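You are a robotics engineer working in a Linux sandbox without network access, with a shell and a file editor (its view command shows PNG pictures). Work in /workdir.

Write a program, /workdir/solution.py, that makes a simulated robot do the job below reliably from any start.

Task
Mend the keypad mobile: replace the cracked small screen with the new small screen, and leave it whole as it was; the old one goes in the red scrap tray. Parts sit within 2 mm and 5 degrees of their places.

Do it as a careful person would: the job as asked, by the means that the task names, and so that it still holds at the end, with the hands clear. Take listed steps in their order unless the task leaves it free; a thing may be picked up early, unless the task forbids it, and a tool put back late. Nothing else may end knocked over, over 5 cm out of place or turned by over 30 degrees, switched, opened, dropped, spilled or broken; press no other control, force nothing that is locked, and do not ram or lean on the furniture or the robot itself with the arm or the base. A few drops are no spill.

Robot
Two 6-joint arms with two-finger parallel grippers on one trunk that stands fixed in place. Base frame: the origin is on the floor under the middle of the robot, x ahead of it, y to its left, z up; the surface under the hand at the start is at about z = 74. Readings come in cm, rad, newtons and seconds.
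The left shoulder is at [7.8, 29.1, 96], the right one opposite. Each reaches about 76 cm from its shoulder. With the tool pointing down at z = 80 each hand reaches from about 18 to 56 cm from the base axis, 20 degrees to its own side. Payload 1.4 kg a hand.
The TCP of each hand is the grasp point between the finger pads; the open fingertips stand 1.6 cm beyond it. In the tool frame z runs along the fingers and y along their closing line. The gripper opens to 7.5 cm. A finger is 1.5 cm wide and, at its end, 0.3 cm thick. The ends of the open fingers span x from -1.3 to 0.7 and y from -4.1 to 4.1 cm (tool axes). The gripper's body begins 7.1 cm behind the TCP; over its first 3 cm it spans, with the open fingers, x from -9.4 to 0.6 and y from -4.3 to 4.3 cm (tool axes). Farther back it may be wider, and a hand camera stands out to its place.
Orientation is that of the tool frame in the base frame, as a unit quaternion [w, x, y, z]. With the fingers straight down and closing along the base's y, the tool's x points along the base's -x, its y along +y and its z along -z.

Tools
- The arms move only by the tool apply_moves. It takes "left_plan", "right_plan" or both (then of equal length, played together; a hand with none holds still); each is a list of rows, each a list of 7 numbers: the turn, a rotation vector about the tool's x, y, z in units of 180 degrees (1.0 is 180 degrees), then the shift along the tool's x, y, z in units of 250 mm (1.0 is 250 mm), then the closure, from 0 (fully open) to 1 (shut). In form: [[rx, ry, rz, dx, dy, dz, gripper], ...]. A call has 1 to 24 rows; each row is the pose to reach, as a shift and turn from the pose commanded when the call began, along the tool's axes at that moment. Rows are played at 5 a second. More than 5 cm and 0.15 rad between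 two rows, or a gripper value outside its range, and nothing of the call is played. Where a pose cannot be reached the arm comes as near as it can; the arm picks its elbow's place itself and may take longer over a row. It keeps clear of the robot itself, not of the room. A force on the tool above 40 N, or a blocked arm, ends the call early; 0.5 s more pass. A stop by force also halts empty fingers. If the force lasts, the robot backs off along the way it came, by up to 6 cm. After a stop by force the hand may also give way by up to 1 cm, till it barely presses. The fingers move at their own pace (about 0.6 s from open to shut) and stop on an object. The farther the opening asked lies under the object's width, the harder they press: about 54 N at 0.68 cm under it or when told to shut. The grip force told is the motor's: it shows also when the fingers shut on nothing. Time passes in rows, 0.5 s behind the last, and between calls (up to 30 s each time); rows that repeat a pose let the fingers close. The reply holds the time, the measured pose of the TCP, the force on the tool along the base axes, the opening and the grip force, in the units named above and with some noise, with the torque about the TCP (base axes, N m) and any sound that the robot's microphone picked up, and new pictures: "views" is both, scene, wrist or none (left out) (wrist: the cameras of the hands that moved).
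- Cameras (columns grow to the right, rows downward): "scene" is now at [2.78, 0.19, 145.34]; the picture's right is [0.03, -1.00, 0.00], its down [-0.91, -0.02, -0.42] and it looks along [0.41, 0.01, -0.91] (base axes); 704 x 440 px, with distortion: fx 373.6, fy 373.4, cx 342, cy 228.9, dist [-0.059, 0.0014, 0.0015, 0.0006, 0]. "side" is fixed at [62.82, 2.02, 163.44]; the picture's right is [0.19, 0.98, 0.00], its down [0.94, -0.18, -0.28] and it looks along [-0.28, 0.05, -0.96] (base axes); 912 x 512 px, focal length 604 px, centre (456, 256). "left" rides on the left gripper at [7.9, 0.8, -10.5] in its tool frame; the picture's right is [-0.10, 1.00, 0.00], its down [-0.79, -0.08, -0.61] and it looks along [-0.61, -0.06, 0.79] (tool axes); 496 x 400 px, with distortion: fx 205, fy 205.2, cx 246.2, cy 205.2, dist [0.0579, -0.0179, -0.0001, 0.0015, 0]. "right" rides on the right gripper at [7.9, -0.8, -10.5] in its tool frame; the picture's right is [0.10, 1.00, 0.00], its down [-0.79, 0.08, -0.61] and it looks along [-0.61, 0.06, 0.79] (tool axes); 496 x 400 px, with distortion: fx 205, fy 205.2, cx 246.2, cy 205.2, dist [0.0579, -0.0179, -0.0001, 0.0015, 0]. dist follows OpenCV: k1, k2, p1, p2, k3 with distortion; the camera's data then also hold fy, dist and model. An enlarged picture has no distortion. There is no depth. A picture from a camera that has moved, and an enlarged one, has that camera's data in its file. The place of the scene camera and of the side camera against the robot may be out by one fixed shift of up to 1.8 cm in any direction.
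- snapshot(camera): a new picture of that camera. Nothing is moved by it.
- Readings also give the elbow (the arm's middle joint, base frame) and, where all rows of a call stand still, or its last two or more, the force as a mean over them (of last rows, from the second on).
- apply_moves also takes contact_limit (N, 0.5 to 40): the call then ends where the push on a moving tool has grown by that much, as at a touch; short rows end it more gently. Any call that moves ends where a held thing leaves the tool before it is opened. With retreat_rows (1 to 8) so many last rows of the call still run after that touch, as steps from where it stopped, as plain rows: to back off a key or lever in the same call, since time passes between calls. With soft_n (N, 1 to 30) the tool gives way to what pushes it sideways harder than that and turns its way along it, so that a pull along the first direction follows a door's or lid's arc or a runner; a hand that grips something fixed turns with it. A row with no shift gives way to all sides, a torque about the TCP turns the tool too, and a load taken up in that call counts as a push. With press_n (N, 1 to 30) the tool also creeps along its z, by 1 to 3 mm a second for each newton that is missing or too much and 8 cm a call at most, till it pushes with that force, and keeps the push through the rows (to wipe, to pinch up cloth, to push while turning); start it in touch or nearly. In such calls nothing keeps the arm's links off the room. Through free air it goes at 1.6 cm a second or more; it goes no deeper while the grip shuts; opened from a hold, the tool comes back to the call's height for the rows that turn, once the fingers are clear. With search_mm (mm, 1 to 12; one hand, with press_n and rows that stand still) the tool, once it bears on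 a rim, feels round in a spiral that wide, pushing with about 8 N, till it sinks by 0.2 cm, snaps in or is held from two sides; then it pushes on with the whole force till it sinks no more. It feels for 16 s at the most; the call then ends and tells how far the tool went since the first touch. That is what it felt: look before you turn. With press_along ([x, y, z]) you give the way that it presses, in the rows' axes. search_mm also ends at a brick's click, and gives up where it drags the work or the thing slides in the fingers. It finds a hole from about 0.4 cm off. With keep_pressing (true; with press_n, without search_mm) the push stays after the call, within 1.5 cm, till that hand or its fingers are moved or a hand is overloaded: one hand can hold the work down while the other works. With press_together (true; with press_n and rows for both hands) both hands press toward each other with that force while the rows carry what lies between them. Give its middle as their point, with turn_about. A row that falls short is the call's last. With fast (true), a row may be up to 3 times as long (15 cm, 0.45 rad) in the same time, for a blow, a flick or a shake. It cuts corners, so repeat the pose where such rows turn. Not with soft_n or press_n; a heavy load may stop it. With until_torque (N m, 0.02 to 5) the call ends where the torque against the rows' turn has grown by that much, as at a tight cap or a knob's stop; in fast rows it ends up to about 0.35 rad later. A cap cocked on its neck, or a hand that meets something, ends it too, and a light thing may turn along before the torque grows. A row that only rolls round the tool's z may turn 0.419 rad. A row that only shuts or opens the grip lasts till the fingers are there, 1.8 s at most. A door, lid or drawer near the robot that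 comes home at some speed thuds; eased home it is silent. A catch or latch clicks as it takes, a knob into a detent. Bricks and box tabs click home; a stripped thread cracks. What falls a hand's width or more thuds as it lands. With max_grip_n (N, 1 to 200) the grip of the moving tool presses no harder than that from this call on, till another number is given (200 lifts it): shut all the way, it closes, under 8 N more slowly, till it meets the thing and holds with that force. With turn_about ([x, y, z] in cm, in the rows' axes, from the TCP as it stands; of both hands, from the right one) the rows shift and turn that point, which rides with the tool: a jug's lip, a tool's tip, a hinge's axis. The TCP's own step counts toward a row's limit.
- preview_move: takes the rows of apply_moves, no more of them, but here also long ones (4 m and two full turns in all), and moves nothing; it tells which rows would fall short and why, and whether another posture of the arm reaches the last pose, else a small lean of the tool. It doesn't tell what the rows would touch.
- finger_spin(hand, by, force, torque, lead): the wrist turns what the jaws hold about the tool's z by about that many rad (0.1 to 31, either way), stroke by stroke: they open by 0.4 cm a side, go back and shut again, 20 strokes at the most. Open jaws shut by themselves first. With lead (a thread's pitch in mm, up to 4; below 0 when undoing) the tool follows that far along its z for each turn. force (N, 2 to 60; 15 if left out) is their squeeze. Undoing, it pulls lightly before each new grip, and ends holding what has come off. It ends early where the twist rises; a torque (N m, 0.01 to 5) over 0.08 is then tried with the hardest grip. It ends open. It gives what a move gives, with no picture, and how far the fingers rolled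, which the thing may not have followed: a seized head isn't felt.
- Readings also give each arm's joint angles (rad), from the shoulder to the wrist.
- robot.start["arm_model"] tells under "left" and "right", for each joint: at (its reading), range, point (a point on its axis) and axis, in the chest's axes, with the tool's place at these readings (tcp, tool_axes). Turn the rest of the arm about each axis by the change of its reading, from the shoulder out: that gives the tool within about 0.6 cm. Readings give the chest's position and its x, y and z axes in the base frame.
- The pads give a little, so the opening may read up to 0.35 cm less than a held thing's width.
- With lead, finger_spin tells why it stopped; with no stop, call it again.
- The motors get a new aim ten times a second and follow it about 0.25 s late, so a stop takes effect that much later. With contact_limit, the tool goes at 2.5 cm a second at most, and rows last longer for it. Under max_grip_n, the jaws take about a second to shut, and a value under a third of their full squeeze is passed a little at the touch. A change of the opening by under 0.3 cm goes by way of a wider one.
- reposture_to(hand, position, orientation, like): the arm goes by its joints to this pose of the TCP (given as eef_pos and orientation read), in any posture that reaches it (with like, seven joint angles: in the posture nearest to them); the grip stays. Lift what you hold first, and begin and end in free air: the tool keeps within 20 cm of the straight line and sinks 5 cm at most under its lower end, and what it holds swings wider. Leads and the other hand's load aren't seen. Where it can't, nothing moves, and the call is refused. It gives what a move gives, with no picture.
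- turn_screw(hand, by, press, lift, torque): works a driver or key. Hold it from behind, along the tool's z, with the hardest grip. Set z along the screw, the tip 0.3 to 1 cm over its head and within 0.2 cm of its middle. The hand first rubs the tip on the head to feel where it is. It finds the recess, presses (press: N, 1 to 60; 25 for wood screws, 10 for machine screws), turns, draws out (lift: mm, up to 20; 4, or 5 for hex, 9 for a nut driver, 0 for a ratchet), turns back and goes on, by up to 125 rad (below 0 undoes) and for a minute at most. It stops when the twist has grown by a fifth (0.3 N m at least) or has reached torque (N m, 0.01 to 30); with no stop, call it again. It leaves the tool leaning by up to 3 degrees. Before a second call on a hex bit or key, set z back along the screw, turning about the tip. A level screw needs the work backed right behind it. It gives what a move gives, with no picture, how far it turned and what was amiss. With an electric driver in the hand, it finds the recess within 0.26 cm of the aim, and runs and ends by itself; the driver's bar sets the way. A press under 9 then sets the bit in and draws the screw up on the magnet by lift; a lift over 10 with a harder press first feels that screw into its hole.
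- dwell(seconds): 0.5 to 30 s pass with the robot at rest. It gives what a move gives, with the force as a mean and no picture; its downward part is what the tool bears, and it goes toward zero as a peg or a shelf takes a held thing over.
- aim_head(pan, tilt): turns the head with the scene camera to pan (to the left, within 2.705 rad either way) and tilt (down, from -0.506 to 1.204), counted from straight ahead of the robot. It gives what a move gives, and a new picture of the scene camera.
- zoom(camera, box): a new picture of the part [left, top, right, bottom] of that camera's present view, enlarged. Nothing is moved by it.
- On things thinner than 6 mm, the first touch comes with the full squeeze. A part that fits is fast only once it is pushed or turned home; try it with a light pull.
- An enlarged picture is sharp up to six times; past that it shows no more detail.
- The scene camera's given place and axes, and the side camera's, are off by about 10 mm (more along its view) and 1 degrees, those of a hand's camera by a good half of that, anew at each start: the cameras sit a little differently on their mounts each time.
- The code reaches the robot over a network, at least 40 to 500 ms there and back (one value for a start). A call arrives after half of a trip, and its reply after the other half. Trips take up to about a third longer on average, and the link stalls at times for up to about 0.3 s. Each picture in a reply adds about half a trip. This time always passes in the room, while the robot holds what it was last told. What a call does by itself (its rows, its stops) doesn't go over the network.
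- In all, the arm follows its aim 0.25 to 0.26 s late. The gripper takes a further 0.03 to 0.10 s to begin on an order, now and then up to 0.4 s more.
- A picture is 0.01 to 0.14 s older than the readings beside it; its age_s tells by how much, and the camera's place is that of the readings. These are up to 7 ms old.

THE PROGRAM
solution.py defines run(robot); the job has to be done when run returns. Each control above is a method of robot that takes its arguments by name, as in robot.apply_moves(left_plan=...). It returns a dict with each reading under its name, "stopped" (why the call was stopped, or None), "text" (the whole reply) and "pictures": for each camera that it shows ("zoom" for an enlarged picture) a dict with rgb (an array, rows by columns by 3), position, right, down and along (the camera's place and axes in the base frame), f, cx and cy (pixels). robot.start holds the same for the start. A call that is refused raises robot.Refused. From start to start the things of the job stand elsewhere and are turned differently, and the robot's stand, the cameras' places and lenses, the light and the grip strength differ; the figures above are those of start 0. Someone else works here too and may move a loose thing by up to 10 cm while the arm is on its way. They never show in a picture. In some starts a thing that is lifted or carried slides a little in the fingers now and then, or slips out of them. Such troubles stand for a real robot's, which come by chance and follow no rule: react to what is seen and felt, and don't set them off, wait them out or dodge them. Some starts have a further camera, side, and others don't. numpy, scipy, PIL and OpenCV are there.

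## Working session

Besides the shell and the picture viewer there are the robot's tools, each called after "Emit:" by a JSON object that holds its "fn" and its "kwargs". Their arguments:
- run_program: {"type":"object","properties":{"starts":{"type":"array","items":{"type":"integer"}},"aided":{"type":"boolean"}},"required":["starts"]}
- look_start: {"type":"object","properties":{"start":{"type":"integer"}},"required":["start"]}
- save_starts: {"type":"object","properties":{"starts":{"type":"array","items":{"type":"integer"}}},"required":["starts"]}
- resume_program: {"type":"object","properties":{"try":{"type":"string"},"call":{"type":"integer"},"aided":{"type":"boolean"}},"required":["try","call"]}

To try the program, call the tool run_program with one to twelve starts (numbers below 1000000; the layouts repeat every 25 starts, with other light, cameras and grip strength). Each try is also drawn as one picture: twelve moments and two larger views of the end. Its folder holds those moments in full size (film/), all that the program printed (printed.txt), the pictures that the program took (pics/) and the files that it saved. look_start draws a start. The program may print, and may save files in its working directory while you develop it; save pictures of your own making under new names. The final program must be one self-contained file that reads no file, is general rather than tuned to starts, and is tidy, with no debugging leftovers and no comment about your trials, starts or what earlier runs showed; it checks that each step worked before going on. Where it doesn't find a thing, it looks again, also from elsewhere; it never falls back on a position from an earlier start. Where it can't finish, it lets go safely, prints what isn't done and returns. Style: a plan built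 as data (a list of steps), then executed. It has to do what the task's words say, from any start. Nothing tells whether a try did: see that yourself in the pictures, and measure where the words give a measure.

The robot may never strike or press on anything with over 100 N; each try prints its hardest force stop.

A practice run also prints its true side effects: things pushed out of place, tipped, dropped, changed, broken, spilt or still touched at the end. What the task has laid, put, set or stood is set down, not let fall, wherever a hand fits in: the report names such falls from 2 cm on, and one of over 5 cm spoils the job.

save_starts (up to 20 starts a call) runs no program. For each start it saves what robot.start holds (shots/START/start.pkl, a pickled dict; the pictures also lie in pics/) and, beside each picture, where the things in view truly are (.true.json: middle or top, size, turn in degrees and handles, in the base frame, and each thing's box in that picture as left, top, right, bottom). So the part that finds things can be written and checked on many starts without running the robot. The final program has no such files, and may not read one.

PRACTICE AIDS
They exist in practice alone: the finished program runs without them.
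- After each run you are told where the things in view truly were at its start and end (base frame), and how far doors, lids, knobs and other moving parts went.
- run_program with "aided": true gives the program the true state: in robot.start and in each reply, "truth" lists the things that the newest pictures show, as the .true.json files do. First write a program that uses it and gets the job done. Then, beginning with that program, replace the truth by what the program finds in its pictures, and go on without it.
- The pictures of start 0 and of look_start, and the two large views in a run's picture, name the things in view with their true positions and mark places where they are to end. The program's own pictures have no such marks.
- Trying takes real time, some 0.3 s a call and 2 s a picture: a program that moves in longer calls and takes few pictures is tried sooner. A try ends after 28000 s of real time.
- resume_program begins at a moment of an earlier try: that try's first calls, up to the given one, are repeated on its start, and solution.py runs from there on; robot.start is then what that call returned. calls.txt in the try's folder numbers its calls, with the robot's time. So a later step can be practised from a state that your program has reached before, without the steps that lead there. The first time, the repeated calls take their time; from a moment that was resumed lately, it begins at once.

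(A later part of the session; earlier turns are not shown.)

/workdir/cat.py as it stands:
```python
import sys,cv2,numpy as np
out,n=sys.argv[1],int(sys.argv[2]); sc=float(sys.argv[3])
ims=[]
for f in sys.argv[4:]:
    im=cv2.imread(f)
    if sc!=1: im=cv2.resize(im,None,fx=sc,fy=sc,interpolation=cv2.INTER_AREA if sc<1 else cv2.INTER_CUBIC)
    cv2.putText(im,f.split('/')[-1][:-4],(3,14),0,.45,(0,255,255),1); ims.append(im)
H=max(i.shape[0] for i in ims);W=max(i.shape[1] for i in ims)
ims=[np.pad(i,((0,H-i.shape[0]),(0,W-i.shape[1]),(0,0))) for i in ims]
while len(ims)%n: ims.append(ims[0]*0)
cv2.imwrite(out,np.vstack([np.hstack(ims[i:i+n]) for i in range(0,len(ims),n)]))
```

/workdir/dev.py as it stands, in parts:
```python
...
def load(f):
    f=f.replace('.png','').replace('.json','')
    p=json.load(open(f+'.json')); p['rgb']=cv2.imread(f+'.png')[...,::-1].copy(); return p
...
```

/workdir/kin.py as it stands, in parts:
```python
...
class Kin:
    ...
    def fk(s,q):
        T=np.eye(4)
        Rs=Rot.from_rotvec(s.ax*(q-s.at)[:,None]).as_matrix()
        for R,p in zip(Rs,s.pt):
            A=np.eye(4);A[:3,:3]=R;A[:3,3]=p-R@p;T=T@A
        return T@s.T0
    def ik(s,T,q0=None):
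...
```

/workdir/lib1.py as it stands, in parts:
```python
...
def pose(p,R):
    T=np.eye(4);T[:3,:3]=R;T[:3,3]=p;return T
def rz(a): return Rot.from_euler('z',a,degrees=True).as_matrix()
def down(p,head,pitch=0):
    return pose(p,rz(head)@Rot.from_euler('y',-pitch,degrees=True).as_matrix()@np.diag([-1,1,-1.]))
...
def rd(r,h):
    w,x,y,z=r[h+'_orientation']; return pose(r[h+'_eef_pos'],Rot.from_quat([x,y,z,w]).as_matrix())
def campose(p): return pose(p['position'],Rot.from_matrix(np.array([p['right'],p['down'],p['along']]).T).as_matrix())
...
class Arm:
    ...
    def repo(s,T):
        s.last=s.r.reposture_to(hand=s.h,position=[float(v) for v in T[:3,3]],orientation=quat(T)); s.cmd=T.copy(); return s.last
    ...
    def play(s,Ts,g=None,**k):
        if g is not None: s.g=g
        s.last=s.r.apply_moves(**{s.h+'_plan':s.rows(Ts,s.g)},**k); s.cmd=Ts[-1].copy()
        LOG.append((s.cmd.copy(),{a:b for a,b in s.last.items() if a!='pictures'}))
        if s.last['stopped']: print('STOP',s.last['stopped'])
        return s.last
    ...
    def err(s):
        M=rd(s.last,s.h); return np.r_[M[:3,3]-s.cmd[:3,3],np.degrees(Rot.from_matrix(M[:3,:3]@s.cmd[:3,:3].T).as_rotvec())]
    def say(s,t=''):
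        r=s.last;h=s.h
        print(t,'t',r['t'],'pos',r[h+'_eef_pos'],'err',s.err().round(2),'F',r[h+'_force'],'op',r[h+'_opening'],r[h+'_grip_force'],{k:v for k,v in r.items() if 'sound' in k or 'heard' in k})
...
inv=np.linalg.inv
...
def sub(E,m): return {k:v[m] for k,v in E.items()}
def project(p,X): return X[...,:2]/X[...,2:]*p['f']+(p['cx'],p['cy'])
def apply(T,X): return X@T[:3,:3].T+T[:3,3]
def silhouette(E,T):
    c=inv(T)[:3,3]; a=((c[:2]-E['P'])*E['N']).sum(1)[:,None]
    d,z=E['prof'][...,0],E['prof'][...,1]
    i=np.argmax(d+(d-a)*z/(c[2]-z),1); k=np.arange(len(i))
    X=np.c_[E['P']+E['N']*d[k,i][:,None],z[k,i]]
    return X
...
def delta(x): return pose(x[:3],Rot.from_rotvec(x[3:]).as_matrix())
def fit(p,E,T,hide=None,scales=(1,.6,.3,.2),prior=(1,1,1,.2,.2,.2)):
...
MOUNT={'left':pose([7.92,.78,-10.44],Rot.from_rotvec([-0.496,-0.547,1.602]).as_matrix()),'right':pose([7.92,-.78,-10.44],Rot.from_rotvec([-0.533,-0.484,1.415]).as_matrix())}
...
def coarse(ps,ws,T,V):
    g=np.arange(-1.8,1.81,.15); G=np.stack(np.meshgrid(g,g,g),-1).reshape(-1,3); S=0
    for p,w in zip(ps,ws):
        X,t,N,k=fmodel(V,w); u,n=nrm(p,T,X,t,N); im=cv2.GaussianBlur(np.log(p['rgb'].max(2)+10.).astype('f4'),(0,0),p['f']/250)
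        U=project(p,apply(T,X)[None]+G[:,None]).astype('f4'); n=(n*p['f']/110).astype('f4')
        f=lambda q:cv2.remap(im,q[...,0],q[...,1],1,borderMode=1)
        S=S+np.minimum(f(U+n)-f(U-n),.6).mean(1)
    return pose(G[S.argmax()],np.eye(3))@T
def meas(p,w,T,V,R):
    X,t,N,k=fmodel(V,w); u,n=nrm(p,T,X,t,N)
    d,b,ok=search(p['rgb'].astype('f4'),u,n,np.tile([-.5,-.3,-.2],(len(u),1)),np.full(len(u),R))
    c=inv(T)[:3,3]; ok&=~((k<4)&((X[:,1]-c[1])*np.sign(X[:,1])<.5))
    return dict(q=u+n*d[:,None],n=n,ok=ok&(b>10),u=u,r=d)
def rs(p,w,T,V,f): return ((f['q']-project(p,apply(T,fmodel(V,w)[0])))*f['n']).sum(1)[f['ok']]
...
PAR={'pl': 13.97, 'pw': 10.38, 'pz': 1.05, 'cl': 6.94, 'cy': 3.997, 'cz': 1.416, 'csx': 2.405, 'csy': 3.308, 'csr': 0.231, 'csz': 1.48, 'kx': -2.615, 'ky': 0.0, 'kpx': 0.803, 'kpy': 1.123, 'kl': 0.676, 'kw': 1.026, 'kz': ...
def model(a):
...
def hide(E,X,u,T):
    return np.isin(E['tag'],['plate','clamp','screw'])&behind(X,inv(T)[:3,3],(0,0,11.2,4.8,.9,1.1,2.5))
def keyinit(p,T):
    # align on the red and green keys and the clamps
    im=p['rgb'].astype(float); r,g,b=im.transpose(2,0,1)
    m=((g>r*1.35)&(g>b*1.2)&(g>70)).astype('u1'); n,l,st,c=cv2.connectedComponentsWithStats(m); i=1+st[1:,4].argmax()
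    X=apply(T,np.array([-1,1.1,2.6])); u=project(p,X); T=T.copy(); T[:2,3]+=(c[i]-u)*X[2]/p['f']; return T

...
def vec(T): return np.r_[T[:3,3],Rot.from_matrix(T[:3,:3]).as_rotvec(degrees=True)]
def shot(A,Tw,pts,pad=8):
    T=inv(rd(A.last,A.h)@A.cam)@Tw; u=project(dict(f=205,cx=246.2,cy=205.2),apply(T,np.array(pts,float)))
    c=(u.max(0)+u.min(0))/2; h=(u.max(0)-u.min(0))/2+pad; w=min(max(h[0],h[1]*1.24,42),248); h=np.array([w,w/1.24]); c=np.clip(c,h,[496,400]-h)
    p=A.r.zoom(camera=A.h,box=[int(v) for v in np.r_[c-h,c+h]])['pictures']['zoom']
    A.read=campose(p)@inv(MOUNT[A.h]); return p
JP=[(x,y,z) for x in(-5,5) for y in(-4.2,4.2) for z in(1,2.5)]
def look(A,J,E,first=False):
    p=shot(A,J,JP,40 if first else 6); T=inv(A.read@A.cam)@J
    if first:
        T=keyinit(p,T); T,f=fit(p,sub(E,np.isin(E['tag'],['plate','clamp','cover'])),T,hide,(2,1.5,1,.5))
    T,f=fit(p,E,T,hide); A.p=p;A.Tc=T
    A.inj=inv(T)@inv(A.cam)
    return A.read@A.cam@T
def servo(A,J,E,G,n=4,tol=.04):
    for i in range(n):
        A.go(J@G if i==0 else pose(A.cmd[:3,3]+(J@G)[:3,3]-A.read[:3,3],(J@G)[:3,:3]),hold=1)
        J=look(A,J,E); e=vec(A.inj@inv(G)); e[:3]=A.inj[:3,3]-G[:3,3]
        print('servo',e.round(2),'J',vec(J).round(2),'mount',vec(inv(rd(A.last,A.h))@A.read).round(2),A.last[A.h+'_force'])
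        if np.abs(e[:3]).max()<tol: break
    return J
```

View /workdir/v/a.png

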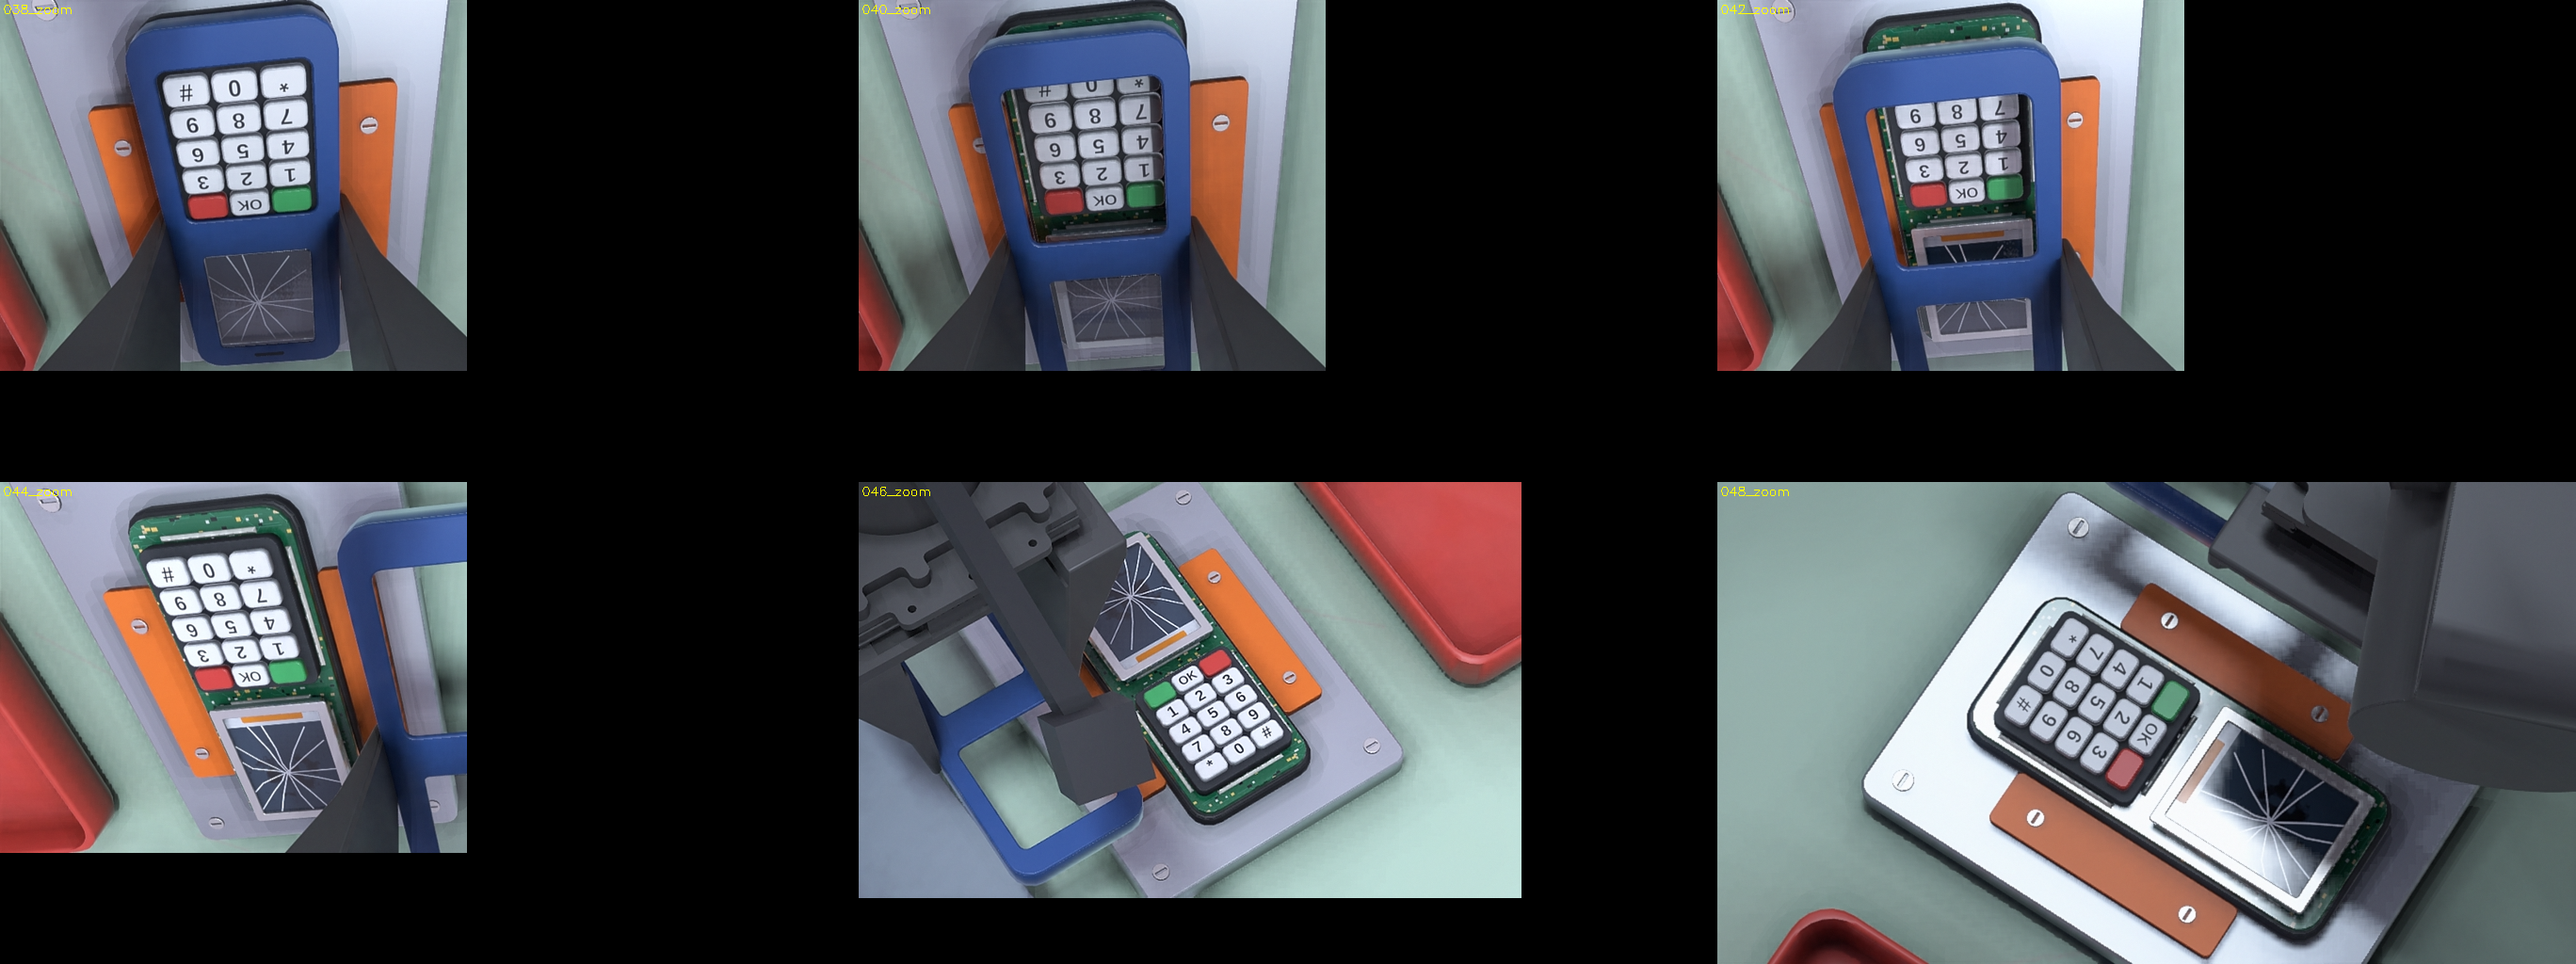

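```bash
cd /workdir; cat > t.py <<'E'
exec(open('lib1.py').read())
from dev import load
import glob
def go(h,F,ws):
    ps=[load(f) for f in F]; T=coarse(ps[:1],ws[:1],inv(MOUNT[h]),V)
    for p,w in zip(ps,ws):
        T1=T
        for R in(8,4,2,2):
            f=meas(p,w,T1,V,R)
            T1=T1@delta(least_squares(lambda x:np.r_[rs(p,w,T1@delta(x),V,f),Rot.from_matrix((MOUNT[h]@T1@delta(x))[:3,:3]).as_rotvec(degrees=True)*.7],np.zeros(6),loss='cauchy',f_scale=R/5).x)
        print(w,inv(T1)[:3,3],Rot.from_matrix((MOUNT[h]@T1)[:3,:3]).as_rotvec(degrees=True),np.median(np.abs(rs(p,w,T1,V,f))).round(2),f['ok'].mean().round(2))
    print()
Z=lambda r:sorted(glob.glob(f'runs/{r}/pics/*zoom.png'))
go('left',Z('007_start0')[:4],[7.5,5.25,5.25,5.6])
go('left',Z('004_start0')[1:5],[7.5,7.5,7.5,3.75])
go('left',Z('005_start0')[:3],[7.5,7.5,7.5])
for r in ('7','8','14','21'): go('right',Z('006_start'+r)[:2],[7.5,4.5])
E
python3 t.py; head -8 runs/007_start0/calls.txt
```

```text
7.5 [  8.723   1.011 -11.077] [ 0.11   0.245 -0.092] 0.07 0.85
5.25 [  8.657   0.986 -10.953] [ 0.145  0.3   -0.038] 0.05 0.97
5.25 [  8.662   0.978 -10.956] [ 0.163  0.331 -0.005] 0.06 0.76
5.6 [  8.747   0.996 -11.06 ] [ 0.145  0.385 -0.062] 0.07 0.66

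7.5 [  8.735   1.014 -11.056] [ 0.094  0.37  -0.097] 0.04 0.64
7.5 [  8.716   1.03  -11.077] [ 0.076  0.227 -0.167] 0.08 0.75
7.5 [  8.744   0.992 -11.066] [ 0.149  0.356 -0.036] 0.06 0.77
3.75 [  8.619   0.96  -10.913] [0.174 0.241 0.056] 0.08 0.84

7.5 [  8.746   0.987 -11.045] [ 0.166  0.42  -0.028] 0.06 0.94
7.5 [  8.747   0.992 -11.05 ] [ 0.151  0.434 -0.029] 0.04 0.63
7.5 [  8.762   0.978 -11.039] [0.19  0.497 0.006] 0.04 0.7

7.5 [ 7.86  -1.019 -9.886] [-0.136 -0.033  0.158] 0.05 0.83
4.5 [ 7.868 -0.993 -9.9  ] [-0.199 -0.048  0.079] 0.06 0.93

7.5 [  8.      0.358 -10.138] [ 0.19  -0.167 -0.324] 0.06 0.83
4.5 [  8.001   0.366 -10.159] [ 0.174 -0.218 -0.342] 0.04 0.92

7.5 [  7.678  -0.639 -10.945] [-0.284  0.082 -0.349] 0.04 0.86
4.5 [  7.678  -0.637 -10.97 ] [-0.277  0.02  -0.358] 0.07 0.88

7.5 [ 7.507 -1.048 -9.8  ] [ 0.06  -0.002 -0.14 ] 0.07 0.78
4.5 [ 7.507 -1.034 -9.812] [ 0.028 -0.035 -0.181] 0.06 0.89

1 1.6 s reposture_to
2 2.8 s reposture_to
3 4.6 s apply_moves
4 4.8 s zoom
5 6.8 s apply_moves
6 7.1 s zoom
7 8.8 s zoom
8 10.3 s apply_moves
```

```bash
cd /workdir; cat > t.py <<'E'
exec(open('lib1.py').read())
from kin import Kin
d=pickle.load(open('shots/0/start.pkl','rb')); K=Kin(d,'left')
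LOG=pickle.load(open('runs/004_start0/log.pkl','rb'))
q0=None
for cmd,r in LOG[5:40]:
    qc,_=K.ik(cmd); qm,_=K.ik(rd(r,'left')); 
    if q0 is None: q0=qc
    print('cmd',((qc-q0)*1e3).round(1),'pos',((qm-q0)*1e3).round(1),'err',((qm-qc)*1e3).round(1))
E
python3 t.py
```

```text
cmd [0. 0. 0. 0. 0. 0.] pos [-0.2  1.2  5.  -4.7  1.3  0.3] err [-0.2  1.2  5.  -4.7  1.3  0.3]
cmd [0. 0. 0. 0. 0. 0.] pos [-0.2  1.   4.8 -4.4  1.3  0.3] err [-0.2  1.   4.8 -4.4  1.3  0.3]
cmd [-0.6  1.5 -2.6  1.  -0.  -0.6] pos [-0.2  1.   4.8 -4.4  1.3  0.3] err [ 0.4 -0.5  7.4 -5.4  1.3  0.9]
cmd [-1.1  3.1 -5.1  2.1 -0.  -1.1] pos [-0.6  2.1  2.7 -3.2  1.3 -0.1] err [ 0.5 -1.   7.8 -5.3  1.3  1. ]
cmd [-1.7  4.6 -7.7  3.1 -0.  -1.7] pos [-0.7  2.9 -6.1  1.9  1.5  2.4] err [ 1.  -1.7  1.6 -1.2  1.5  4.1]
cmd [ -2.2   6.1 -10.3   4.1  -0.   -2.2] pos [-0.7  2.9 -6.1  1.9  1.5  2.4] err [ 1.5 -3.2  4.2 -2.3  1.5  4.6]
cmd [ -3.3   9.2 -15.4   6.2  -0.   -3.3] pos [-2.   3.  -8.3  2.5  0.2  1.1] err [ 1.3 -6.2  7.1 -3.7  0.2  4.4]
cmd [ -4.4  12.2 -20.6   8.3  -0.   -4.4] pos [ -2.4   7.5 -20.2   8.6   1.7  -1.9] err [ 2.  -4.8  0.4  0.2  1.7  2.5]
cmd [ -3.3   9.2 -15.4   6.2  -0.   -3.3] pos [ -3.1   6.8 -18.4   6.    0.4  -2.6] err [ 0.3 -2.4 -3.  -0.2  0.4  0.8]
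cmd [ -2.2   6.1 -10.3   4.1  -0.   -2.2] pos [ -0.1   5.8 -16.4   4.9   0.4   0.3] err [ 2.1 -0.3 -6.2  0.8  0.4  2.6]
cmd [-1.7  4.6 -7.7  3.1 -0.  -1.7] pos [-2.   6.5 -9.3  4.3  1.3 -1.5] err [-0.4  2.  -1.7  1.2  1.3  0.1]
cmd [-1.1  3.1 -5.1  2.1 -0.  -1.1] pos [-2.   6.5 -9.3  4.3  1.3 -1.5] err [-0.9  3.5 -4.2  2.2  1.3 -0.4]
cmd [-0.6  1.5 -2.6  1.  -0.  -0.6] pos [-1.1  6.2 -2.7  0.9  1.1 -0.6] err [-0.6  4.7 -0.2 -0.2  1.1 -0.1]
cmd [0. 0. 0. 0. 0. 0.] pos [-1.1  6.2 -2.7  0.9  1.1 -0.6] err [-1.1  6.2 -2.7  0.9  1.1 -0.6]
cmd [ 1.1 -3.   5.1 -2.1  0.   1.1] pos [-1.1  1.8  3.2  0.6 -0.4 -0.6] err [-2.2  4.9 -1.9  2.7 -0.4 -1.7]
cmd [ 2.2 -6.1 10.2 -4.1  0.   2.2] pos [ 0.  -1.5  8.  -0.8 -0.4  0.5] err [-2.2  4.5 -2.2  3.3 -0.4 -1.7]
cmd [0. 0. 0. 0. 0. 0.] pos [-0.7 -2.4  9.6 -4.4 -0.2 -0.2] err [-0.7 -2.4  9.6 -4.4 -0.2 -0.2]
cmd [0. 0. 0. 0. 0. 0.] pos [-0.5 -1.5  8.1 -3.8 -0.2  0. ] err [-0.5 -1.5  8.1 -3.8 -0.2  0. ]
cmd [-1.1 -0.7  1.3 -0.5 -0.  -1.1] pos [-0.8 -1.3  7.8 -3.7 -0.2 -0.3] err [ 0.3 -0.6  6.5 -3.1 -0.2  0.8]
cmd [-2.3 -1.5  2.5 -1.  -0.  -2.3] pos [-1.6 -0.9  7.4 -2.2  1.1 -1.1] err [ 0.7  0.6  4.8 -1.1  1.1  1.2]
cmd [-3.4 -2.2  3.8 -1.5 -0.  -3.4] pos [-3.  -0.9  7.4 -2.2  1.1  0.2] err [ 0.5  1.3  3.7 -0.7  1.1  3.6]
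cmd [-4.5 -3.   5.  -2.  -0.  -4.5] pos [-2.5 -0.7  7.1 -2.   1.1 -2. ] err [ 2.   2.3  2.1 -0.   1.1  2.5]
cmd [-6.8 -4.5  7.5 -3.  -0.  -6.8] pos [-4.9 -0.4  6.5 -1.8  1.2 -4.4] err [ 1.9  4.1 -1.   1.2  1.2  2.4]
cmd [-9.1 -5.9  9.9 -4.  -0.  -9.1] pos [-7.3 -1.6  8.5 -2.6  1.2 -6.8] err [ 1.8  4.4 -1.5  1.4  1.2  2.3]
cmd [-6.8 -4.5  7.5 -3.  -0.  -6.8] pos [-7.7 -1.7 10.2 -4.3 -1.7 -7.2] err [-0.9  2.7  2.7 -1.3 -1.7 -0.4]
cmd [-4.5 -3.   5.  -2.  -0.  -4.5] pos [-5.5 -0.7  7.4 -1.1 -0.3 -5. ] err [-1.   2.3  2.4  1.  -0.3 -0.5]
cmd [-3.4 -2.2  3.8 -1.5 -0.  -3.4] pos [-5.8 -0.9  8.2 -1.7 -0.3 -3.5] err [-2.4  1.3  4.5 -0.2 -0.3 -0.1]
cmd [-2.3 -1.5  2.5 -1.  -0.  -2.3] pos [-4.2 -0.8  7.6 -1.2 -0.3 -1.9] err [-2.   0.7  5.1 -0.1 -0.3  0.4]
cmd [-1.1 -0.7  1.3 -0.5 -0.  -1.1] pos [-3.  -0.1  3.3  1.1  1.1 -0.7] err [-1.9  0.7  2.1  1.6  1.1  0.5]
cmd [0. 0. 0. 0. 0. 0.] pos [-1.7  0.1  3.1  1.2  1.1  0.7] err [-1.7  0.1  3.1  1.2  1.1  0.7]
cmd [ 2.3  1.5 -2.5  1.   0.   2.3] pos [-0.4 -2.1  6.4 -2.9  1.3  0.1] err [-2.7 -3.6  9.  -3.9  1.3 -2.2]
cmd [ 4.5  3.  -5.1  2.   0.   4.5] pos [ 2.6 -1.5  1.2  0.3  0.   3.1] err [-1.9 -4.5  6.3 -1.7 -0.  -1.5]
cmd [0. 0. 0. 0. 0. 0.] pos [-0.2 -0.3 -1.7  2.   0.   0.3] err [-0.2 -0.3 -1.7  2.   0.   0.3]
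cmd [0. 0. 0. 0. 0. 0.] pos [-0.1 -0.6 -1.2  1.8  0.   0.4] err [-0.1 -0.6 -1.2  1.8  0.   0.4]
cmd [-0.  -0.9 -0.8  1.6 -0.  -0. ] pos [ 0.1 -1.6 -0.4  2.   0.   0.6] err [ 0.1 -0.7  0.3  0.4  0.   0.6]
```

```bash
cd /workdir; cat lib1.py kin.py - > solution.py <<'E'
def run(robot):
    L=Arm(robot,'left');R=Arm(robot,'right')
    R.repo(down([30,-35,100],0))
    J=pose([38.4,9.4,74],rz(45)); E=model(PAR)
    L.repo(J@down([0,0,10],0)); L.cam=pose([8.735,1.0,-11.06],Rot.from_rotvec(np.radians([.13,.33,-.06])).inv().as_matrix().T.T@np.eye(3)); 
    L.cam[:3,:3]=Rot.from_rotvec(np.radians([.13,.33,-.06])).inv().as_matrix()@MOUNT['left'][:3,:3]
    J=look(L,J,E,True); print(vec(J))
    L.g=1-5.6/7.5
    J=servo(L,J,E,down([0,0,4.4],0),2)
    J=servo(L,J,E,down([0,0,1.75+1.6],0),2)
    L.go(L.cmd,g=1,hold=6,max_grip_n=25)
    L.go(J@down([0,0,6.5],0),step=.5); L.say()
    L.go(J@down([2.5,13.5,6.5],0)); L.say()
    L.go(J@down([2.5,13.5,1.2],0),step=.5); L.say()
    L.go(L.cmd,g=.15,hold=3); L.say()
    L.go(J@down([2.5,13.5,6],0)); shot(L,J@pose([2.5,13.5,-1.3],np.eye(3)),JP)
    L.g=0
    SP=[(x,y,z) for x in(-3,6) for y in(-4.2,4.2) for z in(1,2.5)]
    for G in (down([2.6,0,6],0),down([2.6,0,4.5],0,0),down([5,0,6],0,-25),down([3,0,5],0,20),down([2.6,-2,5],-80,15),down([2.6,0,5],180,0),down([1,0,5],180,20)):
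        try: L.repo(J@G)
        except robot.Refused: continue
        L.last=robot.dwell(seconds=.5); shot(L,J,SP,10)
    L.repo(J@down([2.6,0,6],0))
    K=Kin(robot.start,'left'); rng=np.random.default_rng(0)
    T0=L.cmd.copy(); band=np.array([2,4.5,7,3,2,2.5])*1e-3
    def rep(n,es): es=np.array(es); print(n,'mean',es.mean(0).round(3),'std',es.std(0).round(3))
    for name in ('plain','dith','dith2','dith3','appr','appr_slow','vert'):
        es=[]
        for i in range(6):
            T=pose(T0[:3,3]+rng.normal(0,.15,3),T0[:3,:3]); q,_=K.ik(T)
            if name=='plain': Ts=[T]*2
            if name=='dith': Ts=[K.fk(q+band*a*(-1)**k) for k,a in enumerate(np.linspace(4,0,14))]
            if name=='dith2': Ts=[K.fk(q+band*a*(-1)**(k//2)) for k,a in enumerate(np.linspace(2.5,0,20))]
            if name=='dith3': Ts=[K.fk(q+band*a*(-1)**k) for k,a in enumerate(np.linspace(3,.5,22))]+[T]
            if name=='appr': Ts=[K.fk(q+band*a*np.array([1,-1,1,1,1,1])) for a in (4,4,4,2,0,0)]
            if name=='appr_slow': Ts=[K.fk(q+band*a*np.array([1,-1,1,1,1,1])) for a in (4,4,4,3,2,1.3,.8,.4,0,0)]
            if name=='vert': Ts=[pose(T[:3,3]+[0,0,a],T[:3,:3]) for a in (1.5,1.5,1.5,1,.5,0,0)]
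            L.play(Ts); es.append(L.err())
        rep(name,es)
E
```

```text
(no output)
```

Emit:
{"fn": "run_program", "kwargs": {"starts": [0]}}

```text
start 0: the program crashed; ended at 23 s after 18 calls; force stops 0; side effects: none; picture: runs/008_start0/film.png
truly, at the start (base frame, cm): keypad middle [36.6, 7.6, 76.2], turned -45.0 degrees; new small screen middle [20.9, 10.1, 75.2], turned -41.0 degrees; front cover middle [38.4, 9.4, 76.0], turned -45.0 degrees; cracked small screen middle [40.2, 11.2, 76.0], turned -45.0 degrees; scrap top [47.6, 0.2, 74.4], turned -45.0 degrees; parts mat middle [26.7, 16.7, 74.5], turned -41.0 degrees; charging port board middle [19.3, 27.8, 75.2], turned -48.0 degrees; earpiece middle [15.6, 24.1, 75.2], turned -42.0 degrees; fingerprint sensor plate middle [23.0, 31.5, 75.0], turned -47.0 degrees; red scrap tray middle [47.6, 0.2, 75.1], turned -45.0 degrees; small main board middle [26.8, 35.3, 75.2], turned -43.0 degrees; parts mat middle [16.5, 30.6, 74.5], turned -45.0 degrees; twin camera middle [14.6, 34.7, 75.3], turned -49.0 degrees; compact battery middle [19.9, 39.9, 75.3], turned -47.0 degrees; leaflet middle [63.7, 30.4, 87.3], turned -41.0 degrees
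truly, at the end (base frame, cm): keypad middle [36.6, 7.6, 76.2], turned -45.0 degrees; new small screen middle [20.9, 10.1, 75.2], turned -41.0 degrees; screen clip middle [40.2, 11.2, 76.1], turned -45.0 degrees; front cover middle [31.2, 21.3, 74.8], turned -46.0 degrees; cracked small screen middle [40.2, 11.2, 76.0], turned -45.0 degrees; scrap top [47.6, 0.2, 74.4], turned -45.0 degrees; parts mat middle [26.7, 16.7, 74.5], turned -41.0 degrees; fingerprint sensor plate middle [23.0, 31.5, 75.0], turned -47.0 degrees; charging port board middle [19.3, 27.8, 75.2], turned -48.0 degrees; small main board middle [26.8, 35.3, 75.2], turned -43.0 degrees; parts mat middle [16.5, 30.6, 74.5], turned -45.0 degrees; twin camera middle [14.6, 34.7, 75.3], turned -49.0 degrees; compact battery middle [19.9, 39.9, 75.3], turned -47.0 degrees; red scrap tray middle [47.6, 0.2, 75.1], turned -45.0 degrees; leaflet middle [63.7, 30.4, 87.3], turned -41.0 degrees; leaflet middle [25.9, 64.1, 87.3], turned -45.0 degrees
[38.104 10.343 73.685  2.901  2.554 46.963]
servo [-0.03 -0.09  0.17  7.1   1.34  3.31] J [38.54 10.12 73.64 -3.4  -1.58 43.67] mount [ 0.02  0.05  0.02 -0.05 -0.12 -0.04] [-0.6, -0.1, 0.8]
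servo [-0.11  0.25 -0.2   0.05 -0.3  -0.16] J [38.6  10.08 73.48 -3.09 -1.19 43.62] mount [ 0.03  0.07  0.04 -0.1  -0.09 -0.  ] [0.8, -0.5, -0.7]
servo [-0.01  0.15  0.19 -0.27 -0.39 -0.17] J [38.59 10.01 73.5  -2.87 -1.09 43.6 ] mount [ 0.01  0.06  0.03 -0.05 -0.06  0.02] [-0.8, 0.0, 3.3]
servo [ 0.01  0.12  0.15  0.38 -0.05 -0.22] J [38.62 10.01 73.51 -2.92 -1.06 43.63] mount [-0.02  0.06  0.04 -0.03 -0.04  0.01] [-1.3, 0.3, 1.8]
 t 14.9 pos [38.62, 10.15, 80.1] err [ 0.23 -0.12  0.1  -0.06 -0.51  0.16] F [-1.7, -0.6, 0.1] op 4.83 25.4 {'heard': 'pop'}
 t 16.6 pos [30.92, 21.78, 79.16] err [ 0.03  0.03 -0.12  0.43  0.43  0.05] F [-0.1, -0.9, -0.3] op 4.83 25.1 {}
 t 19.5 pos [31.13, 21.64, 75.9] err [ 0.05  0.1   1.91  0.23  0.34 -0.21] F [-2.1, 2.7, 21.2] op 4.83 24.7 {}
 t 21.3 pos [31.62, 21.16, 76.01] err [ 0.54 -0.38  2.02 -1.16 -0.83 -0.06] F [0.1, 1.1, 21.1] op 6.4 0.0 {}
Traceback (most recent call last):
  File "solution.py", line 262, in run
    for G in (down([2.6,0,6],0),down([2.6,0,4.5],0,0),down([5,0,6],0,-25),down([3,0,5],0,20),down([2.6,-2,5],-80,15),down([2.6,0,5],180,0),down([1,0,5],180,20)):
                                ~~~~^^^^^^^^^^^^^^^^^
TypeError: down() takes 2 positional arguments but 3 were given
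```

```bash
cd /workdir; R=$(ls -d runs/*|tail -1); echo $R;  python3 cat.py v/a.png 4 1 $(ls $R/pics/*zoom.png | tail -8)
```

```text
runs/008_start0
```

View /workdir/v/a.png

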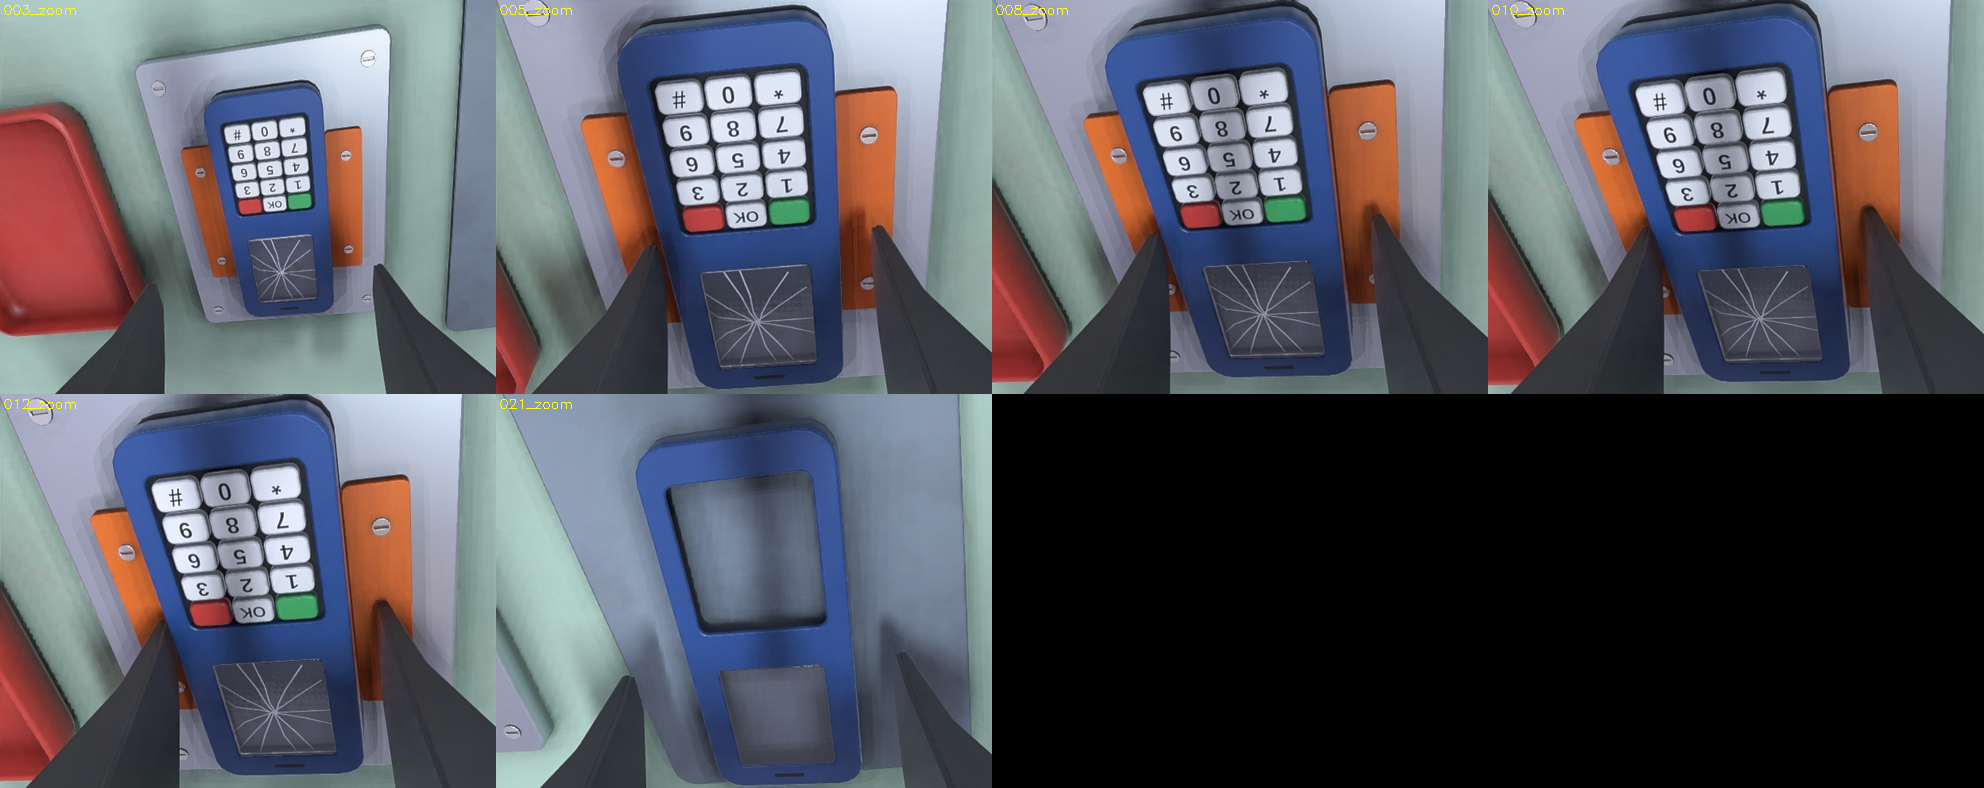

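```bash
cd /workdir; cat > t.py <<'E'
exec(open('lib1.py').read())
from dev import load
import glob
cam=pose([8.735,1.0,-11.06],Rot.from_rotvec(np.radians([.13,.33,-.06])).inv().as_matrix()@MOUNT['left'][:3,:3])
E=model(PAR); ims=[]
for r,J in(('008_start0',pose([38.104,10.343,73.685],Rot.from_rotvec([2.901,2.554,46.963],degrees=True).as_matrix())),('007_start0',pose([38.104,10.343,73.685],Rot.from_rotvec([2.901,2.554,46.963],degrees=True).as_matrix()))):
  for f in sorted(glob.glob(f'runs/{r}/pics/*zoom.png'))[:5][(0 if r[2]=='8' else 2):]:
    p=load(f); read=campose(p)@inv(MOUNT['left']); T=keyinit(p,inv(read@cam)@J)
    T,g=fit(p,sub(E,np.isin(E['tag'],['plate','clamp','cover'])),T,hide,(2,1.5,1,.5)); T,g=fit(p,E,T,hide)
    print(f[-12:],'read',vec(read@np.diag([-1,1,-1,1])).round(2),'inj',vec(inv(T)@inv(cam)@np.diag([-1,1,-1,1])).round(2),round(g['s'],2),np.mean(g['ok']&(np.abs(g['r'])<.8)).round(2))
E
python3 t.py; cat runs/008_start0/calls.txt | head -5
```

```text
003_zoom.png read [38.22  9.46 83.78  0.39  0.29 44.89] inj [-0.77 -0.05 10.1  -3.1  -1.11 -2.09] 0.3 0.9
005_zoom.png read [38.36 10.23 78.21  2.81  2.5  46.95] inj [-0.01  0.4   4.45 -0.3   0.12  0.03] 0.3 0.82
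008_zoom.png read [38.19 10.36 77.67 -2.92 -1.46 43.47] inj [-0.04  0.64  4.05 -6.87 -1.54 -3.56] 0.3 0.75
010_zoom.png read [38.36 10.24 77.02 -2.98 -1.57 43.44] inj [ 0.06  0.45  3.42 -6.99 -1.57 -3.53] 0.31 0.73
012_zoom.png read [38.42 10.24 76.99 -2.54 -0.97 43.41] inj [ 0.07  0.42  3.39 -6.35 -1.22 -3.57] 0.32 0.74
008_zoom.png read [38.21  9.44 83.84  0.42  0.17 44.81] inj [-0.74 -0.05 10.14 -3.09 -1.2  -2.06] 0.3 0.9
010_zoom.png read [38.29 10.14 79.19  2.98  2.48 46.61] inj [-0.16  0.37  5.42 -0.11  0.06 -0.34] 0.3 0.83
012_zoom.png read [38.68  9.99 79.17  2.91  2.45 46.62] inj [-0.02 -0.01  5.42 -0.23  0.03 -0.33] 0.3 0.84
1 1.6 s reposture_to
2 2.8 s reposture_to
3 3.1 s zoom
4 4.8 s apply_moves
5 5.0 s zoom
```

```bash
cd /workdir; cat > lib2.py <<'E'
def match(p,E,T,span,turns=(0,),cell=.08,top=2.5,hide=None):
    X=silhouette(E,T); c=inv(T)[:3,3]; rad=np.linalg.norm(X[:,:2],axis=1).max()+1.5
    m=int(span/cell); b=int(rad/cell)+1; g=np.arange(-m-b,m+b+1)*cell
    u=project(p,apply(T,np.stack(np.broadcast_arrays(g[None],g[:,None],top),-1))).astype('f4')
    im=cv2.GaussianBlur(cv2.remap(p['rgb'],u[...,0],u[...,1],1,borderMode=1).astype('f4'),(0,0),.9)
    gx,gy=cv2.Sobel(im,-1,1,0)/8,cv2.Sobel(im,-1,0,1)/8; maps={}; best=(-1,)
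    for a in turns:
        A=pose([0,0,0],rz(a)); X=silhouette(E,T@A); ok=np.ones(len(X),bool)
        if hide: ok=~hide(E,X,project(p,apply(T@A,X)),T@A)
        X=apply(A,X); Q=np.round((X+(c-X)*((top-X[:,2])/(c[2]-X[:,2]))[:,None])[:,:2]/cell).astype(int)+b
        k=np.round((np.arctan2(E['N'][:,1],E['N'][:,0])+np.radians(a))/np.pi*8).astype(int)%16; S=np.zeros((2*m+1,)*2,'f4')
        for (x,y),kk,ch in zip(np.clip(Q,0,2*b)[ok],k[ok],E['ch'][ok]):
            key=(kk,*ch)
            if key not in maps:
                x1,y1=gx@ch.astype('f4'),gy@ch.astype('f4'); r=-(x1*np.cos(kk*np.pi/8)+y1*np.sin(kk*np.pi/8))/(np.hypot(x1,y1)+3)
                maps[key]=(.7*cv2.dilate(r,np.ones((3,3)))+.3*r).astype('f4')
            S+=maps[key][y:y+2*m+1,x:x+2*m+1]
        S/=ok.sum(); y,x=np.unravel_index(S.argmax(),S.shape)
        if S[y,x]>best[0]: best=(S[y,x],T@pose([(x-m)*cell,(y-m)*cell,0],rz(a)))
    return best
def look(A,J,E,first=False):
    p=shot(A,J,JP,40 if first else 6); T=inv(A.read@A.cam)@J
    s,T=match(p,E,T,3 if first else .8,(-6,-3,0,3,6) if first else (0,),.15 if first else .08,1.8,hide)
    if first: T,f=fit(p,sub(E,np.isin(E['tag'],['plate','clamp','cover'])),T,hide,(1.5,1,.5))
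    T,f=fit(p,E,T,hide,(.6,.4,.3,.2)); A.p=p;A.Tc=T
    print('  look',round(float(s),2),np.mean(np.abs(f['r'][f['ok']])<.8).round(2))
    A.inj=inv(T)@inv(A.cam)
    return A.read@A.cam@T
E
sed -i '/^def down/,$d' kin.py
python3 - <<'E'
s=open('solution.py').read(); s=s[s.index('def run(robot)'):]
s=s.replace("L.go(J@down([2.5,13.5,1.2],0),step=.5)","L.go(J@down([2.5,13.5,1.7],0),step=.5)")
open('solution.py','w').write(open('lib1.py').read()+open('lib2.py').read()+open('kin.py').read()+s)
E
```

```text
(no output)
```

Emit:
{"fn": "run_program", "kwargs": {"starts": [0]}}

```text
start 0: the program ran to its end; ended at 175 s after 82 calls; force stops 0; side effects: none; picture: runs/009_start0/film.png
truly, at the start (base frame, cm): keypad middle [36.6, 7.6, 76.2], turned -45.0 degrees; new small screen middle [20.9, 10.1, 75.2], turned -41.0 degrees; front cover middle [38.4, 9.4, 76.0], turned -45.0 degrees; cracked small screen middle [40.2, 11.2, 76.0], turned -45.0 degrees; scrap top [47.6, 0.2, 74.4], turned -45.0 degrees; parts mat middle [26.7, 16.7, 74.5], turned -41.0 degrees; charging port board middle [19.3, 27.8, 75.2], turned -48.0 degrees; earpiece middle [15.6, 24.1, 75.2], turned -42.0 degrees; fingerprint sensor plate middle [23.0, 31.5, 75.0], turned -47.0 degrees; red scrap tray middle [47.6, 0.2, 75.1], turned -45.0 degrees; small main board middle [26.8, 35.3, 75.2], turned -43.0 degrees; parts mat middle [16.5, 30.6, 74.5], turned -45.0 degrees; twin camera middle [14.6, 34.7, 75.3], turned -49.0 degrees; compact battery middle [19.9, 39.9, 75.3], turned -47.0 degrees; leaflet middle [63.7, 30.4, 87.3], turned -41.0 degrees
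truly, at the end (base frame, cm): keypad middle [36.6, 7.6, 76.2], turned -45.0 degrees; new small screen middle [20.9, 10.1, 75.2], turned -41.0 degrees; screen clip middle [40.2, 11.2, 76.1], turned -45.0 degrees; front cover middle [30.4, 20.6, 74.8], turned -45.0 degrees; cracked small screen middle [40.2, 11.2, 76.0], turned -45.0 degrees; scrap top [47.6, 0.2, 74.4], turned -45.0 degrees; red scrap tray middle [47.6, 0.2, 75.1], turned -45.0 degrees; parts mat middle [26.7, 16.7, 74.5], turned -41.0 degrees; fingerprint sensor plate middle [23.0, 31.5, 75.0], turned -47.0 degrees; charging port board middle [19.3, 27.8, 75.2], turned -48.0 degrees; small main board middle [26.8, 35.3, 75.2], turned -43.0 degrees; leaflet middle [63.7, 30.4, 87.3], turned -41.0 degrees; parts mat middle [16.5, 30.6, 74.5], turned -45.0 degrees; twin camera middle [14.6, 34.7, 75.3], turned -49.0 degrees; compact battery middle [19.9, 39.9, 75.3], turned -47.0 degrees
  look 0.78 0.97
[38.104 10.343 73.685  2.892  2.56  46.963]
  look 0.77 0.96
servo [-0.04  0.35  0.05 -0.32  0.12 -0.02] J [38.4  10.13 73.74  3.14  2.5  46.94] mount [ 0.01  0.05  0.02 -0.17 -0.07 -0.02] [-0.4, -0.2, 0.8]
  look 0.77 0.96
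servo [ 0.12  0.17 -0.08 -0.1  -0.13  0.08] J [38.34 10.05 73.76  3.18  2.46 46.8 ] mount [ 0.01  0.05  0.02 -0.04 -0.08  0.03] [-0.8, 0.5, -0.2]
  look 0.75 0.95
servo [ 0.12  0.12  0.17 -0.13 -0.13  0.23] J [38.35  9.95 73.76  3.16  2.42 46.7 ] mount [ 0.01  0.06  0.02 -0.14 -0.06 -0.03] [-0.4, -0.3, 1.5]
  look 0.75 0.95
servo [-0.06  0.1  -0.09  0.04 -0.03  0.2 ] J [38.38  9.96 73.74  3.19  2.39 46.73] mount [-0.02  0.06  0.05 -0.17 -0.06 -0.02] [0.5, -0.5, -0.7]
 t 14.8 pos [38.68, 9.84, 79.84] err [-0.08  0.1  -0.39  0.08  0.38 -0.03] F [-0.1, 0.1, -0.7] op 4.7 25.1 {'heard': 'pop'}
 t 16.5 pos [30.75, 20.73, 80.95] err [ 0.08 -0.07 -0.13 -0.15  0.03  0.08] F [1.0, 0.3, -0.6] op 4.7 24.9 {}
 t 19.2 pos [30.51, 20.89, 76.52] err [ 0.12 -0.07  0.23 -0.26 -0.27  0.08] F [-0.8, 0.1, 1.8] op 4.7 25.1 {}
 t 20.9 pos [30.45, 20.88, 76.45] err [ 0.06 -0.08  0.16 -0.22 -0.38  0.07] F [0.0, 0.0, 0.6] op 6.39 0.0 {}
plain mean [-0.038  0.028 -0.017 -0.075  0.206  0.097] std [0.033 0.085 0.145 0.075 0.156 0.039]
dith mean [-0.032  0.03  -0.038  0.061  0.079  0.023] std [0.081 0.041 0.114 0.11  0.166 0.118]
dith2 mean [-0.009  0.03   0.009  0.106  0.119  0.022] std [0.032 0.021 0.036 0.08  0.083 0.119]
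dith3 mean [ 0.014  0.017 -0.013  0.019 -0.021 -0.028] std [0.07  0.018 0.074 0.041 0.115 0.071]
appr mean [-0.026  0.005  0.123  0.2   -0.049  0.041] std [0.037 0.013 0.034 0.063 0.033 0.157]
appr_slow mean [ 0.003 -0.021  0.086  0.002 -0.073  0.057] std [0.069 0.037 0.05  0.042 0.143 0.104]
vert mean [ 0.08  -0.072  0.28  -0.037 -0.317  0.044] std [0.037 0.075 0.064 0.072 0.113 0.056]
```

```bash
cd /workdir; R=$(ls -d runs/*|tail -1); echo $R;  python3 cat.py v/a.png 4 1 $(ls $R/pics/*zoom.png | tail -8)
```

```text
runs/009_start0
```

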